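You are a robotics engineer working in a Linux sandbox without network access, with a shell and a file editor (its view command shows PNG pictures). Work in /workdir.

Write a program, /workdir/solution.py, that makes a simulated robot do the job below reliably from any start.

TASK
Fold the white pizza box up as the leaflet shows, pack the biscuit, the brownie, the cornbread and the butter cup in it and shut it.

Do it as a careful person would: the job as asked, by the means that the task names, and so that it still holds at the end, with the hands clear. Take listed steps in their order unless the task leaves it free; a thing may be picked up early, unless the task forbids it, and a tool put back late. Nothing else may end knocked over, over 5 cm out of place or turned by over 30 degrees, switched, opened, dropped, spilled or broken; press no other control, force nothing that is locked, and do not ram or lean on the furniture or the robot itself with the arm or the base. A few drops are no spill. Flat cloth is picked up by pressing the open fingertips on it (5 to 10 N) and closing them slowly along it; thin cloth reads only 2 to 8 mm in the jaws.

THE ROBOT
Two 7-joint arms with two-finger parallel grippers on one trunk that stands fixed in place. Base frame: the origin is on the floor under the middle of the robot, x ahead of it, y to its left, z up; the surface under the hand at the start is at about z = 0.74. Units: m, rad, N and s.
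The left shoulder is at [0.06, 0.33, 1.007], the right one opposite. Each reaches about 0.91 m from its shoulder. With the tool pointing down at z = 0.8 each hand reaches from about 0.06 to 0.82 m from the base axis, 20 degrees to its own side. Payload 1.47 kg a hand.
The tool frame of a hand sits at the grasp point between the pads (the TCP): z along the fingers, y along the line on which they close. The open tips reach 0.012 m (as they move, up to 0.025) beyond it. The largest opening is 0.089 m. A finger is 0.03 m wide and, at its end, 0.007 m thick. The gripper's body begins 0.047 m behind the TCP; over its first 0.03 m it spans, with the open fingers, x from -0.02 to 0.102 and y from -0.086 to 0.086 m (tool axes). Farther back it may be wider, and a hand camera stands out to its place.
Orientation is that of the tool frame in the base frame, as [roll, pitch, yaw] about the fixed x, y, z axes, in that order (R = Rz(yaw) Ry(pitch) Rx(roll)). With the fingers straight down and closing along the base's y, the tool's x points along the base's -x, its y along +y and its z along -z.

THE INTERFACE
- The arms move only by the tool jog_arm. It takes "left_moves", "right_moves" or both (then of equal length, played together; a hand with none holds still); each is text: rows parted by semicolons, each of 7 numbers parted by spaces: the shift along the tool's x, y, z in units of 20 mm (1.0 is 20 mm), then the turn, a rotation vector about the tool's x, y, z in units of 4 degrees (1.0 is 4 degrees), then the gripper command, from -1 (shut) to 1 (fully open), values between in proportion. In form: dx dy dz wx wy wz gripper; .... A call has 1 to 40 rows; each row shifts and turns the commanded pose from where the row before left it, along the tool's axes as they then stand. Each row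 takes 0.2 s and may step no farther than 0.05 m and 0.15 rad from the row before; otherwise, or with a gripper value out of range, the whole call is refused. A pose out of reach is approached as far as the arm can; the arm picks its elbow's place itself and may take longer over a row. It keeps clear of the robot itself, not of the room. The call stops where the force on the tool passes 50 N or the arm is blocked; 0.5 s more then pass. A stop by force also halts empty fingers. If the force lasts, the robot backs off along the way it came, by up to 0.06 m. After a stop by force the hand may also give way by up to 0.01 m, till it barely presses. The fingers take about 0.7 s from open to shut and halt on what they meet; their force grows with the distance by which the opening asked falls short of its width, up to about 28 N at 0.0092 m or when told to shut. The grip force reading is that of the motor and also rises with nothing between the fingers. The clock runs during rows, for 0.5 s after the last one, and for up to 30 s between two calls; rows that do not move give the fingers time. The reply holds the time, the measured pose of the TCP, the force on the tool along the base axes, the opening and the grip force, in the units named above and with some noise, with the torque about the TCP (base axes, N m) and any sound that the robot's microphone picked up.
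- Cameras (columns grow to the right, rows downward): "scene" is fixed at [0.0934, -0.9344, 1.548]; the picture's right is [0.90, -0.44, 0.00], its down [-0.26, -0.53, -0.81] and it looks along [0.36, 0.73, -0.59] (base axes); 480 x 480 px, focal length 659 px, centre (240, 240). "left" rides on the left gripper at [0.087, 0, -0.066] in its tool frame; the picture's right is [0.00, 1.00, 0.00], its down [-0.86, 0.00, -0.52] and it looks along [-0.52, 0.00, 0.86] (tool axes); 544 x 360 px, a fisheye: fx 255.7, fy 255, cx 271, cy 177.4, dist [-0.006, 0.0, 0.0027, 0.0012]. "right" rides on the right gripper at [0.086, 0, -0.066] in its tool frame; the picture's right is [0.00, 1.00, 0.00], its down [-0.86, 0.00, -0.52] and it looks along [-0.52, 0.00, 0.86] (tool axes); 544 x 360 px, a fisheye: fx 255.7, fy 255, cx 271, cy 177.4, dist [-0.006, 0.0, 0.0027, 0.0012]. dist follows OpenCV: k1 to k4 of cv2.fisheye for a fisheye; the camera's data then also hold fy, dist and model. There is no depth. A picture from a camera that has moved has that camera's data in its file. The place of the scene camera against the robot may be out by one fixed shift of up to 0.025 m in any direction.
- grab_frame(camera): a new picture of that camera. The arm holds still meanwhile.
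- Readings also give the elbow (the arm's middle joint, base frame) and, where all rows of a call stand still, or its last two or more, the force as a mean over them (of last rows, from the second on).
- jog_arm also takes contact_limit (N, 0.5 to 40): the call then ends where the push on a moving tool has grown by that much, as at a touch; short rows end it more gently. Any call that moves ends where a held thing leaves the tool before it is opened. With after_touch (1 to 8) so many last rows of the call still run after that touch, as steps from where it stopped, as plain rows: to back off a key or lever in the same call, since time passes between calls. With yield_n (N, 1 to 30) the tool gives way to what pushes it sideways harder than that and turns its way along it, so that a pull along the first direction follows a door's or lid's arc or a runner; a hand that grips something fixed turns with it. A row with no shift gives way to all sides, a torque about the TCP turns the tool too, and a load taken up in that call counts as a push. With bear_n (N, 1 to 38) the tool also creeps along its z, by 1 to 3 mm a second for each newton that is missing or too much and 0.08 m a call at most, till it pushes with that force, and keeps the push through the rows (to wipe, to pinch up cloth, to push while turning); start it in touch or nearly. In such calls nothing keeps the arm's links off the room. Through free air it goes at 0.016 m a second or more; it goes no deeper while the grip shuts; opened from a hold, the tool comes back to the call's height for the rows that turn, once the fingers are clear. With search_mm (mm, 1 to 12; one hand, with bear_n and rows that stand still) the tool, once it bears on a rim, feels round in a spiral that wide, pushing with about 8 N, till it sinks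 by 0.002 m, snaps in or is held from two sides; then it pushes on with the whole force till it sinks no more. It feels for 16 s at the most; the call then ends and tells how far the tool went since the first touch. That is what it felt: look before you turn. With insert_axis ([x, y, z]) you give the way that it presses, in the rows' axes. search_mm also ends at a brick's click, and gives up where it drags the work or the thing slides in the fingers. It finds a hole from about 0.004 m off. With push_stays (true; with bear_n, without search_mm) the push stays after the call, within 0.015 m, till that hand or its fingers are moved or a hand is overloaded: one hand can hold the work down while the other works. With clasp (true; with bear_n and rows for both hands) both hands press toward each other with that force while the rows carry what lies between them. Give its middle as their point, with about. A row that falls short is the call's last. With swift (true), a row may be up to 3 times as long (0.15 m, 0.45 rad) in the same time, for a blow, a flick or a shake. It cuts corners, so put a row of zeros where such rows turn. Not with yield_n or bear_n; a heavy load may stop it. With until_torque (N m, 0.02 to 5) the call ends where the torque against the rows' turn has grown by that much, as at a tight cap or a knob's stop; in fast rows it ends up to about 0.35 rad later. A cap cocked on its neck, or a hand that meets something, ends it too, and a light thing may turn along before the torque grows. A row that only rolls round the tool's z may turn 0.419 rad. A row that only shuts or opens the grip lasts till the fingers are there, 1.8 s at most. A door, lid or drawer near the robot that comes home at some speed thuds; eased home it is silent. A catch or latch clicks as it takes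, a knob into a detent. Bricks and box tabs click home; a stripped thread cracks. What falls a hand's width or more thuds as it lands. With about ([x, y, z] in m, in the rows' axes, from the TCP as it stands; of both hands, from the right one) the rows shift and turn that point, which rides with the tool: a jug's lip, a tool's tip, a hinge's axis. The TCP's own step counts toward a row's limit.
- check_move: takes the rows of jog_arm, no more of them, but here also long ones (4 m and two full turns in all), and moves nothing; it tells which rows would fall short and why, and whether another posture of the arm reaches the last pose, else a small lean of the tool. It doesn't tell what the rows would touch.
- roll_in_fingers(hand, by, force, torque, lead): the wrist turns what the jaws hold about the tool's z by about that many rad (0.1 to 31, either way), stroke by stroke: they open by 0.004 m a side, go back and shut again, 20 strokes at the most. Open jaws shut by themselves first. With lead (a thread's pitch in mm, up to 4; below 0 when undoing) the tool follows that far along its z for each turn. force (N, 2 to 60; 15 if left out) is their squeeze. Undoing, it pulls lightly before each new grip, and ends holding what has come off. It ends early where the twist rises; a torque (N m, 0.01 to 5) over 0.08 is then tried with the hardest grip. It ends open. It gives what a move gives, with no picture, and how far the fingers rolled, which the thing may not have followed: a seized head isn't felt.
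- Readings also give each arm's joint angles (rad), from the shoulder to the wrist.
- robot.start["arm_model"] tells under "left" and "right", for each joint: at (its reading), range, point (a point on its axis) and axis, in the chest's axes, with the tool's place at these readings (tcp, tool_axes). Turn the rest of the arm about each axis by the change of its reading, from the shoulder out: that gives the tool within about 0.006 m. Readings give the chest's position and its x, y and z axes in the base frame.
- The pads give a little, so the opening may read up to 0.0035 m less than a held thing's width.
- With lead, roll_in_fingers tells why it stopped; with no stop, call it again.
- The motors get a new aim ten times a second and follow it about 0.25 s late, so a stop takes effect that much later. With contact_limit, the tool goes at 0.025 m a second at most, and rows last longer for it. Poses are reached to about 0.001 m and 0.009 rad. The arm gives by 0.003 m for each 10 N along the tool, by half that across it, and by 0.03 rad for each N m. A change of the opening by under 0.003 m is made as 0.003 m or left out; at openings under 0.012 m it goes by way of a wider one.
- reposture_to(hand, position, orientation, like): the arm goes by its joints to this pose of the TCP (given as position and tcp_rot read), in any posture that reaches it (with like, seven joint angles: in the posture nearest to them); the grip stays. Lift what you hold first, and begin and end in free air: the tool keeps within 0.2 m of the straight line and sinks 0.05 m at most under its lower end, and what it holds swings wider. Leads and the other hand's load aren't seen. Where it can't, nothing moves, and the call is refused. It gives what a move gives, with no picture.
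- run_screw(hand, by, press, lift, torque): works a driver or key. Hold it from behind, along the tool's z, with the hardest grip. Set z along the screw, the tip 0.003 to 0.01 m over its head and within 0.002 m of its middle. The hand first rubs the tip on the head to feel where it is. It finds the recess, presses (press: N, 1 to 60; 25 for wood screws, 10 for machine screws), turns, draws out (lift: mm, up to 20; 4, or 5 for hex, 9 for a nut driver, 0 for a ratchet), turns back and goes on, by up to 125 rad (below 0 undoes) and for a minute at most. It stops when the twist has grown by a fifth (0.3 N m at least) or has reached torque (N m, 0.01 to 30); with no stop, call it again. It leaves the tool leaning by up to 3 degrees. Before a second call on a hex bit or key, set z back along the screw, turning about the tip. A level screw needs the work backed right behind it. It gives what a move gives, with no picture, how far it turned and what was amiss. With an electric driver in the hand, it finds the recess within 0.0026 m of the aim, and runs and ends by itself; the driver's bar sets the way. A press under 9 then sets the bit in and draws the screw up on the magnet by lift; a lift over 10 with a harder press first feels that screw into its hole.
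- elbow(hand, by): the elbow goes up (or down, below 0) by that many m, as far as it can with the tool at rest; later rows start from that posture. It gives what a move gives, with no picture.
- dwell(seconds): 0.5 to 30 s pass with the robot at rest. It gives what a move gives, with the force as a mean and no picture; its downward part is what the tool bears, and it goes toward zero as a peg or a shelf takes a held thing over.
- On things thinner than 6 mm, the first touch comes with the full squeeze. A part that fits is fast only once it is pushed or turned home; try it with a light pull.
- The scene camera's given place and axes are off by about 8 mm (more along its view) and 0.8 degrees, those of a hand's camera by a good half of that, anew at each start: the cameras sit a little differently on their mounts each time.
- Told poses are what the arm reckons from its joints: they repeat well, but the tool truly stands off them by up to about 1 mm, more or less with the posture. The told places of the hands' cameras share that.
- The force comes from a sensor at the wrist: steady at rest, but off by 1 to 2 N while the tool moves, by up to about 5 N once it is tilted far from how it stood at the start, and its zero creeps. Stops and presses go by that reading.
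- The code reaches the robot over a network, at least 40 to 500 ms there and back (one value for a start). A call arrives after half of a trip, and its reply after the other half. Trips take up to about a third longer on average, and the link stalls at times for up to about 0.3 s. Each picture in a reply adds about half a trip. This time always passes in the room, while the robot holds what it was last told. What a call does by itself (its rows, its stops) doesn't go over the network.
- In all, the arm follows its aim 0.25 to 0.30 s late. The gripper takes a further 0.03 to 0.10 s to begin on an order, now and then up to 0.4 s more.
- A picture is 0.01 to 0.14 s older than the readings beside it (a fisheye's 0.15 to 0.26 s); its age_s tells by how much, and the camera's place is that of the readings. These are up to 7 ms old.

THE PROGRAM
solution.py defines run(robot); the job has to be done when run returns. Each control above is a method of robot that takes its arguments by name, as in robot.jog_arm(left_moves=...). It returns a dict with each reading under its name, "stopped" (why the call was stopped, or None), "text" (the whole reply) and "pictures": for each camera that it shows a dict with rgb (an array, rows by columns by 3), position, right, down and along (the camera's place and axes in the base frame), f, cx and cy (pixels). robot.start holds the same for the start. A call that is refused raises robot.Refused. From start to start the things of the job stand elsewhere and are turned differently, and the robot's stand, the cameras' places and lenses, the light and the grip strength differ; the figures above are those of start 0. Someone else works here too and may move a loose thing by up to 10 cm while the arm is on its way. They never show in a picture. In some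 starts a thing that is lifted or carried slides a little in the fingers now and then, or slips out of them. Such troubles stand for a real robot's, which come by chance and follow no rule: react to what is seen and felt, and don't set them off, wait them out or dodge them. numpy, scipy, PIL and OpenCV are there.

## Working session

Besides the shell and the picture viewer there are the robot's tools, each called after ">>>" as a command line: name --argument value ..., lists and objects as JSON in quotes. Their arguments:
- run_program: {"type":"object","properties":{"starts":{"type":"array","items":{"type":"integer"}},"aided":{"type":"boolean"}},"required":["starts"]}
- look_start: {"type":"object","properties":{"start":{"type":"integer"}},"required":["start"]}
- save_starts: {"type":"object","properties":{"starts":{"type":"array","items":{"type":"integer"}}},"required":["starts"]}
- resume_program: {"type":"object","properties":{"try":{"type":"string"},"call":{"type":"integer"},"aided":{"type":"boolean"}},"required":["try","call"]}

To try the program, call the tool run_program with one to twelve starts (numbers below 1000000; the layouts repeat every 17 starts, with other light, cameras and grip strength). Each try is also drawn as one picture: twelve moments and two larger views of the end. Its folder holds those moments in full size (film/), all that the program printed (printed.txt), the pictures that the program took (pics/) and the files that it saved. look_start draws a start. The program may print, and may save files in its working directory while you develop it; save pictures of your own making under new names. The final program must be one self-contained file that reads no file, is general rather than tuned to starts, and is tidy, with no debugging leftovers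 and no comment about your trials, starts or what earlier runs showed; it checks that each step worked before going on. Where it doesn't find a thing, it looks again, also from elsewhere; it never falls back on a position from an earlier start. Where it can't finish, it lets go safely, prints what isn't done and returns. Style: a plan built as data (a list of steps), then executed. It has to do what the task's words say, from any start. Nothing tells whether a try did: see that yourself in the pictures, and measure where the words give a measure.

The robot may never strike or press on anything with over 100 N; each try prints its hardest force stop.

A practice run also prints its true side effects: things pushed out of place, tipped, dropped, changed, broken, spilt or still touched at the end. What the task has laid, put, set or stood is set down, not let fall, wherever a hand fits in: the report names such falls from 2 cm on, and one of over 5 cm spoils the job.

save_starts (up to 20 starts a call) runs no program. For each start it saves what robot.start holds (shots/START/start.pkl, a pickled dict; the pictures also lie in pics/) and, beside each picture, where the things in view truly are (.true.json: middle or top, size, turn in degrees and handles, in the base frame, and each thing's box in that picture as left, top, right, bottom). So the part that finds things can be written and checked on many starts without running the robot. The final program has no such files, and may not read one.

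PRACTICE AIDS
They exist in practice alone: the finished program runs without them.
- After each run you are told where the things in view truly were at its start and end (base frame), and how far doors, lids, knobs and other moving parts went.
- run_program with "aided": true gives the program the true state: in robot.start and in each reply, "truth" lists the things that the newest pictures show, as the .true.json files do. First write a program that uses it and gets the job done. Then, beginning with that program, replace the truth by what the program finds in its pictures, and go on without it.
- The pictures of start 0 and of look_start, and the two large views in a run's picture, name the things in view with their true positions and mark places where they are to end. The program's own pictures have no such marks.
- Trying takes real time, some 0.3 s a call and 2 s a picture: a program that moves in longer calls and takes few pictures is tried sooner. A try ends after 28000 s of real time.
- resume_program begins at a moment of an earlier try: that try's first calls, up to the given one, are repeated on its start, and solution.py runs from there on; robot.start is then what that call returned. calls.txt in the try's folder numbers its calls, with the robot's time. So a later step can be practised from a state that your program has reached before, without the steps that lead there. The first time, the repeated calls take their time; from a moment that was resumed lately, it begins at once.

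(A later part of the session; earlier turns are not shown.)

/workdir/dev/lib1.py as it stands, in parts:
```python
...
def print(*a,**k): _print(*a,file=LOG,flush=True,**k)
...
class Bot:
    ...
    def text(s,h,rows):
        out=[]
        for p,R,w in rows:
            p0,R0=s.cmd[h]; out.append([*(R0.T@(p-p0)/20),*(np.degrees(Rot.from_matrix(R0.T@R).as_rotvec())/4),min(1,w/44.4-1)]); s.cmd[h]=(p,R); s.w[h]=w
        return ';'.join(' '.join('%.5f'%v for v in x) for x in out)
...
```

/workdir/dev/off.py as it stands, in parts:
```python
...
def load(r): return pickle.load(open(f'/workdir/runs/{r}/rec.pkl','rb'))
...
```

View /workdir/tmp/mont_077.png

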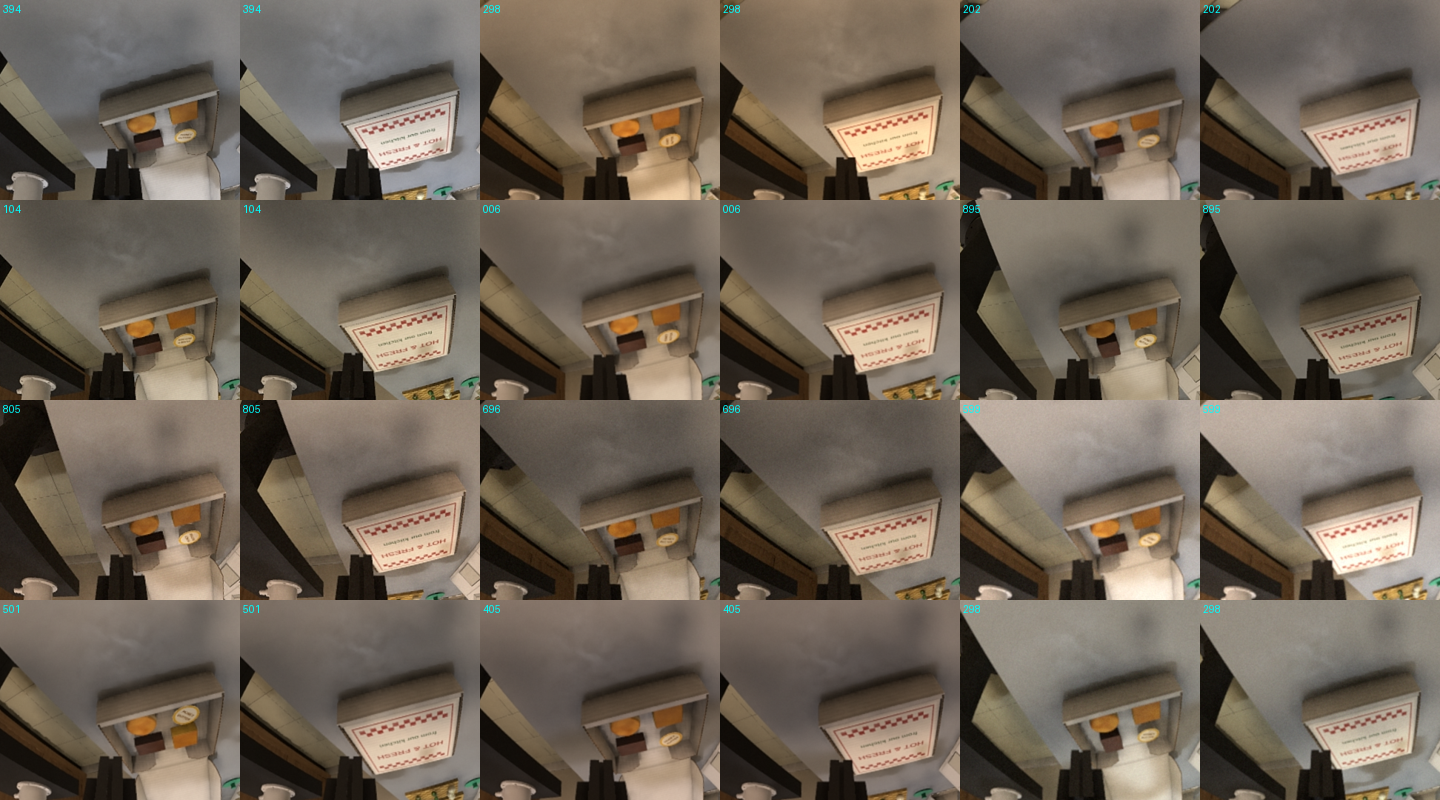

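```bash
cd /workdir && ls runs/077_start49805 && cat runs/077_start49805/printed.txt | head -60 && ls runs/077_start49805/pics | wc -l && grep -n -i "left the tool" -B6 -A12 runs/077_start49805/calls.txt | cut -c1-260
```

```text
calls.txt
film
film.png
pics
printed.txt
solution.py
Could not pack the brownie: a move fell short: stopped in row 8 (right hand): the held thing left the tool; the commanded pose is now the measured one.
The box is folded, packed and shut.
156
```

```bash
cd /workdir && wc -l runs/077_start49805/calls.txt && cut -c1-200 runs/077_start49805/calls.txt | sed -n 1,400p | grep -n "" | awk 'NR>60' | cut -c1-170 | head -150; ls runs/077_start49805/pics | grep png | tr '\n' ' '
```

```text
377 runs/077_start49805/calls.txt
61:61 166.2 s jog_arm
62:62 168.0 s jog_arm
63:63 169.4 s jog_arm
64:64 174.5 s jog_arm
65:65 176.0 s jog_arm
66:66 177.4 s jog_arm
67:67 177.9 s grab_frame
68:68 185.4 s jog_arm
69:69 185.8 s grab_frame
70:70 190.4 s jog_arm
71:71 193.3 s jog_arm
72:72 196.1 s jog_arm
73:73 196.5 s grab_frame
74:74 197.3 s grab_frame
75:75 201.9 s jog_arm
76:76 203.9 s jog_arm
77:77 205.7 s jog_arm
78:78 208.1 s jog_arm
79:79 209.8 s jog_arm
80:80 211.2 s jog_arm
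81:81 212.7 s jog_arm
82:82 214.1 s jog_arm
83:83 215.8 s jog_arm
84:84 218.1 s jog_arm
85:85 220.9 s jog_arm
86:86 224.2 s jog_arm
87:87 225.2 s jog_arm
88:88 232.2 s dwell
89:89 233.9 s jog_arm
90:90 239.0 s jog_arm
91:91 239.3 s grab_frame
92:92 240.0 s grab_frame
93:93 243.3 s jog_arm
94:94 243.7 s grab_frame
95:95 245.6 s jog_arm
96:96 249.1 s jog_arm
97:97 252.6 s jog_arm
98:98 255.5 s dwell
99:99 258.5 s jog_arm
100:100 258.9 s grab_frame
101:101 261.4 s jog_arm
102:102 261.7 s grab_frame
103:103 263.1 s jog_arm
104:104 266.6 s jog_arm
105:105 270.2 s jog_arm
106:106 273.1 s dwell
107:107 276.0 s jog_arm
108:108 276.3 s grab_frame
109:109 279.2 s jog_arm
110:110 283.4 s jog_arm
111:111 283.7 s grab_frame
112:112 288.4 s jog_arm
113:113 291.4 s jog_arm
114:114 294.3 s jog_arm
115:115 294.7 s grab_frame
116:116 298.2 s jog_arm
117:117 298.5 s grab_frame
118:118 301.2 s jog_arm
119:119 304.7 s jog_arm
120:120 308.9 s jog_arm
121:121 311.8 s dwell
122:122 314.8 s jog_arm
123:123 315.2 s grab_frame
124:124 318.2 s jog_arm
125:125 318.5 s grab_frame
126:126 319.9 s jog_arm
127:127 323.4 s jog_arm
128:128 326.9 s jog_arm
129:129 329.8 s dwell
130:130 332.6 s jog_arm
131:131 332.9 s grab_frame
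132:132 333.4 s grab_frame
133:133 340.3 s jog_arm
134:134 342.3 s jog_arm
135:135 344.0 s jog_arm
136:136 345.7 s jog_arm
137:137 347.2 s jog_arm
138:138 348.7 s jog_arm
139:139 350.2 s jog_arm
140:140 352.2 s jog_arm
141:141 354.0 s jog_arm
142:142 357.9 s jog_arm
143:143 364.1 s jog_arm
144:144 365.6 s jog_arm
145:145 371.4 s dwell
146:146 372.9 s jog_arm
147:147 379.4 s jog_arm
148:148 379.7 s grab_frame
149:149 380.6 s grab_frame
150:150 383.0 s jog_arm
151:151 385.3 s jog_arm
152:152 385.6 s grab_frame
153:153 391.2 s jog_arm
154:154 394.1 s jog_arm
155:155 396.1 s jog_arm
156:156 397.4 s jog_arm
157:157 399.0 s jog_arm
158:158 400.5 s jog_arm
159:159 404.4 s jog_arm
160:160 409.8 s jog_arm
161:161 411.1 s jog_arm
162:162 415.0 s dwell
163:163 417.1 s jog_arm
164:164 418.7 s jog_arm
165:165 422.7 s jog_arm
166:166 425.1 s jog_arm
167:167 426.1 s jog_arm
168:168 428.1 s jog_arm
169:169 429.8 s jog_arm
170:170 431.6 s jog_arm
171:171 433.5 s jog_arm
172:172 434.6 s jog_arm
173:173 436.0 s jog_arm
174:174 437.5 s jog_arm
175:175 439.0 s jog_arm
176:176 441.5 s jog_arm
177:177 443.5 s jog_arm
178:178 445.8 s jog_arm
179:179 447.0 s jog_arm
180:180 454.8 s jog_arm
181:181 456.2 s jog_arm
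182:182 457.7 s jog_arm
183:183 458.0 s grab_frame
184:184 463.5 s jog_arm
185:185 465.7 s jog_arm
186:186 466.0 s grab_frame
187:187 470.8 s jog_arm
188:188 473.5 s jog_arm
189:189 474.7 s jog_arm
190:190 476.5 s jog_arm
191:191 478.0 s jog_arm
192:192 479.8 s jog_arm
193:193 483.2 s jog_arm
194:194 484.9 s jog_arm
195:195 486.7 s jog_arm
196:196 489.6 s jog_arm
197:197 490.6 s jog_arm
198:198 492.3 s jog_arm
199:199 493.7 s jog_arm
200:200 498.1 s jog_arm
201:201 505.1 s dwell
202:202 507.7 s jog_arm
203:203 512.0 s jog_arm
204:204 517.9 s dwell
205:205 519.9 s jog_arm
206:206 521.5 s jog_arm
207:207 523.0 s jog_arm
208:208 527.0 s jog_arm
209:209 527.4 s grab_frame
210:210 535.4 s jog_arm
000_left.png 000_right.png 000_scene.png 001_left.png 002_right.png 010_right.png 013_right.png 015_right.png 018_right.png 020_right.png 024_left.png 027_left.png 029_left.png 032_left.png 035_left.png 040_left.png 046_left.png 047_left.png 070_left.png 071_left.png 075_left.png 087_left.png 090_right.png 095_right.png 096_right.png 116_right.png 117_right.png 119_right.png 126_right.png 128_right.png 135_right.png 139_left.png 144_left.png 146_left.png 153_left.png 155_left.png 162_left.png 163_left.png 181_left.png 182_left.png 186_left.png 220_left.png 223_left.png 248_right.png 265_right.png 278_right.png 284_right.png 286_right.png 288_right.png 296_right.png 302_right.png 305_right.png 307_right.png 309_right.png 313_right.png 322_right.png 324_right.png 326_right.png 328_right.png 332_right.png 338_right.png 340_right.png 343_right.png 345_right.png 351_right.png 357_right.png 360_left.png 362_left.png 365_left.png 369_left.png 375_left.png 378_right.png 380_left.png 388_right.png 409_left.png 410_right.png 424_left.png 425_right.png 
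```

View /workdir/runs/077_start49805/film.png

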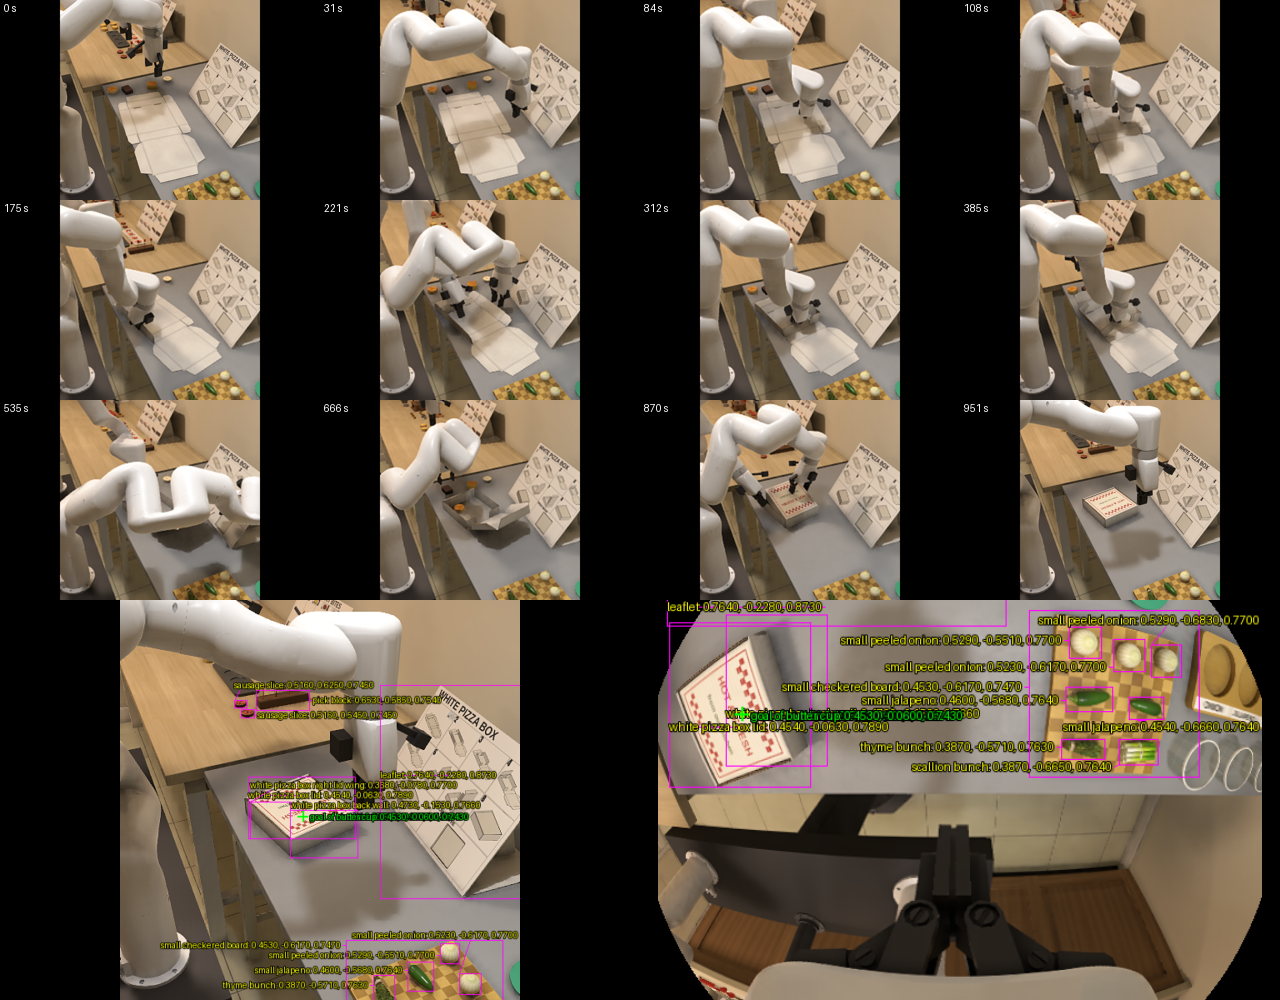

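```bash
cd /workdir && python3 - <<'E'
from PIL import Image, ImageDraw
import json
ns=[296,302,305,307,309,313,322,324,326]
W,H=544,360
im=Image.new('RGB',(W*3,H*3))
for i,n in enumerate(ns):
    p=f'runs/077_start49805/pics/{n:03d}_right'
    a=Image.open(p+'.png').convert('RGB')
    d=json.load(open(p+'.json'))
    print(n,d.get('position'))
    ImageDraw.Draw(a).text((4,4),str(n),fill=(0,255,255))
    im.paste(a,((i%3)*W,(i//3)*H))
im.save('tmp/slip_49805.png')
E
grep -n -i -E "truth|open\(|imwrite|\.save\(|pickle|debug|start [0-9]|trial" solution.py; python3 -m pyflakes solution.py 2>&1 | head; python3 -c "import ast;ast.parse(open('/workdir/solution.py').read());print('ok')"
```

```text
296 [0.4535, 0.0341, 0.9022]
302 [0.4523, 0.0333, 0.902]
305 [0.3965, 0.2348, 0.8845]
307 [0.3965, 0.2349, 0.8571]
309 [0.3964, 0.2347, 0.8284]
313 [0.4352, 0.1598, 0.9028]
322 [0.3945, 0.2339, 0.8858]
324 [0.4077, 0.2177, 0.8849]
326 [0.4079, 0.2176, 0.8572]
python3.13: No module named pyflakes
ok
```

View /workdir/tmp/slip_49805.png

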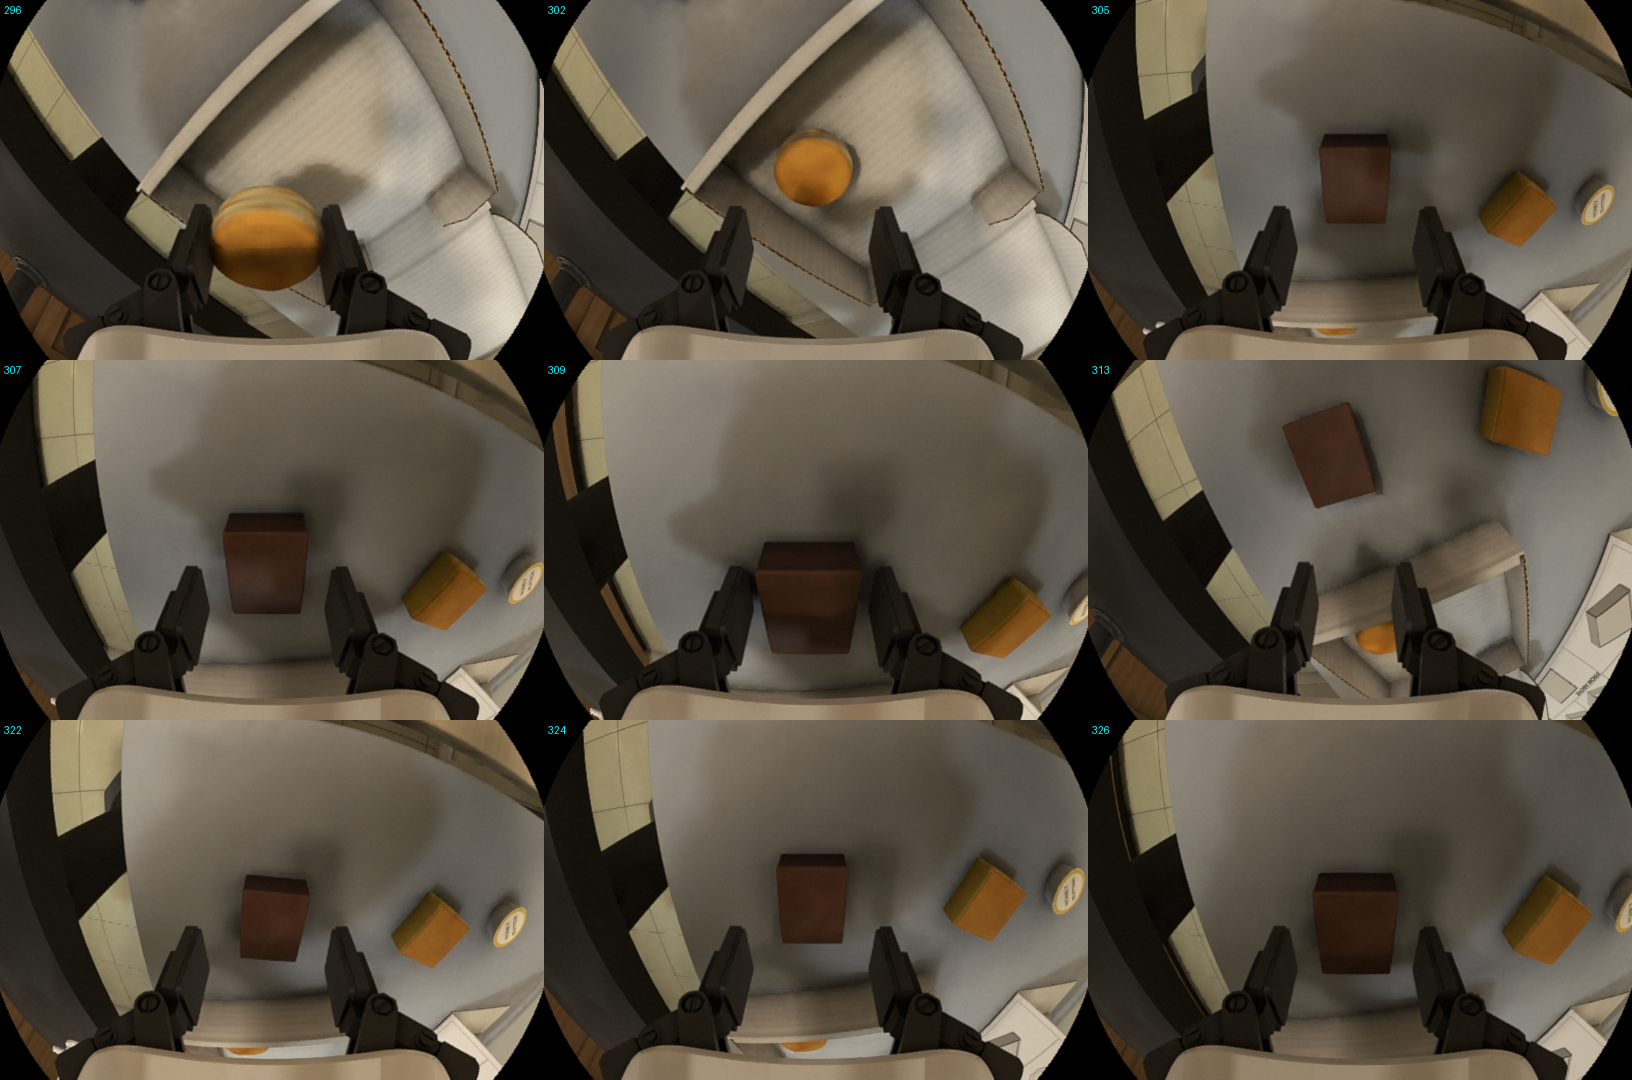

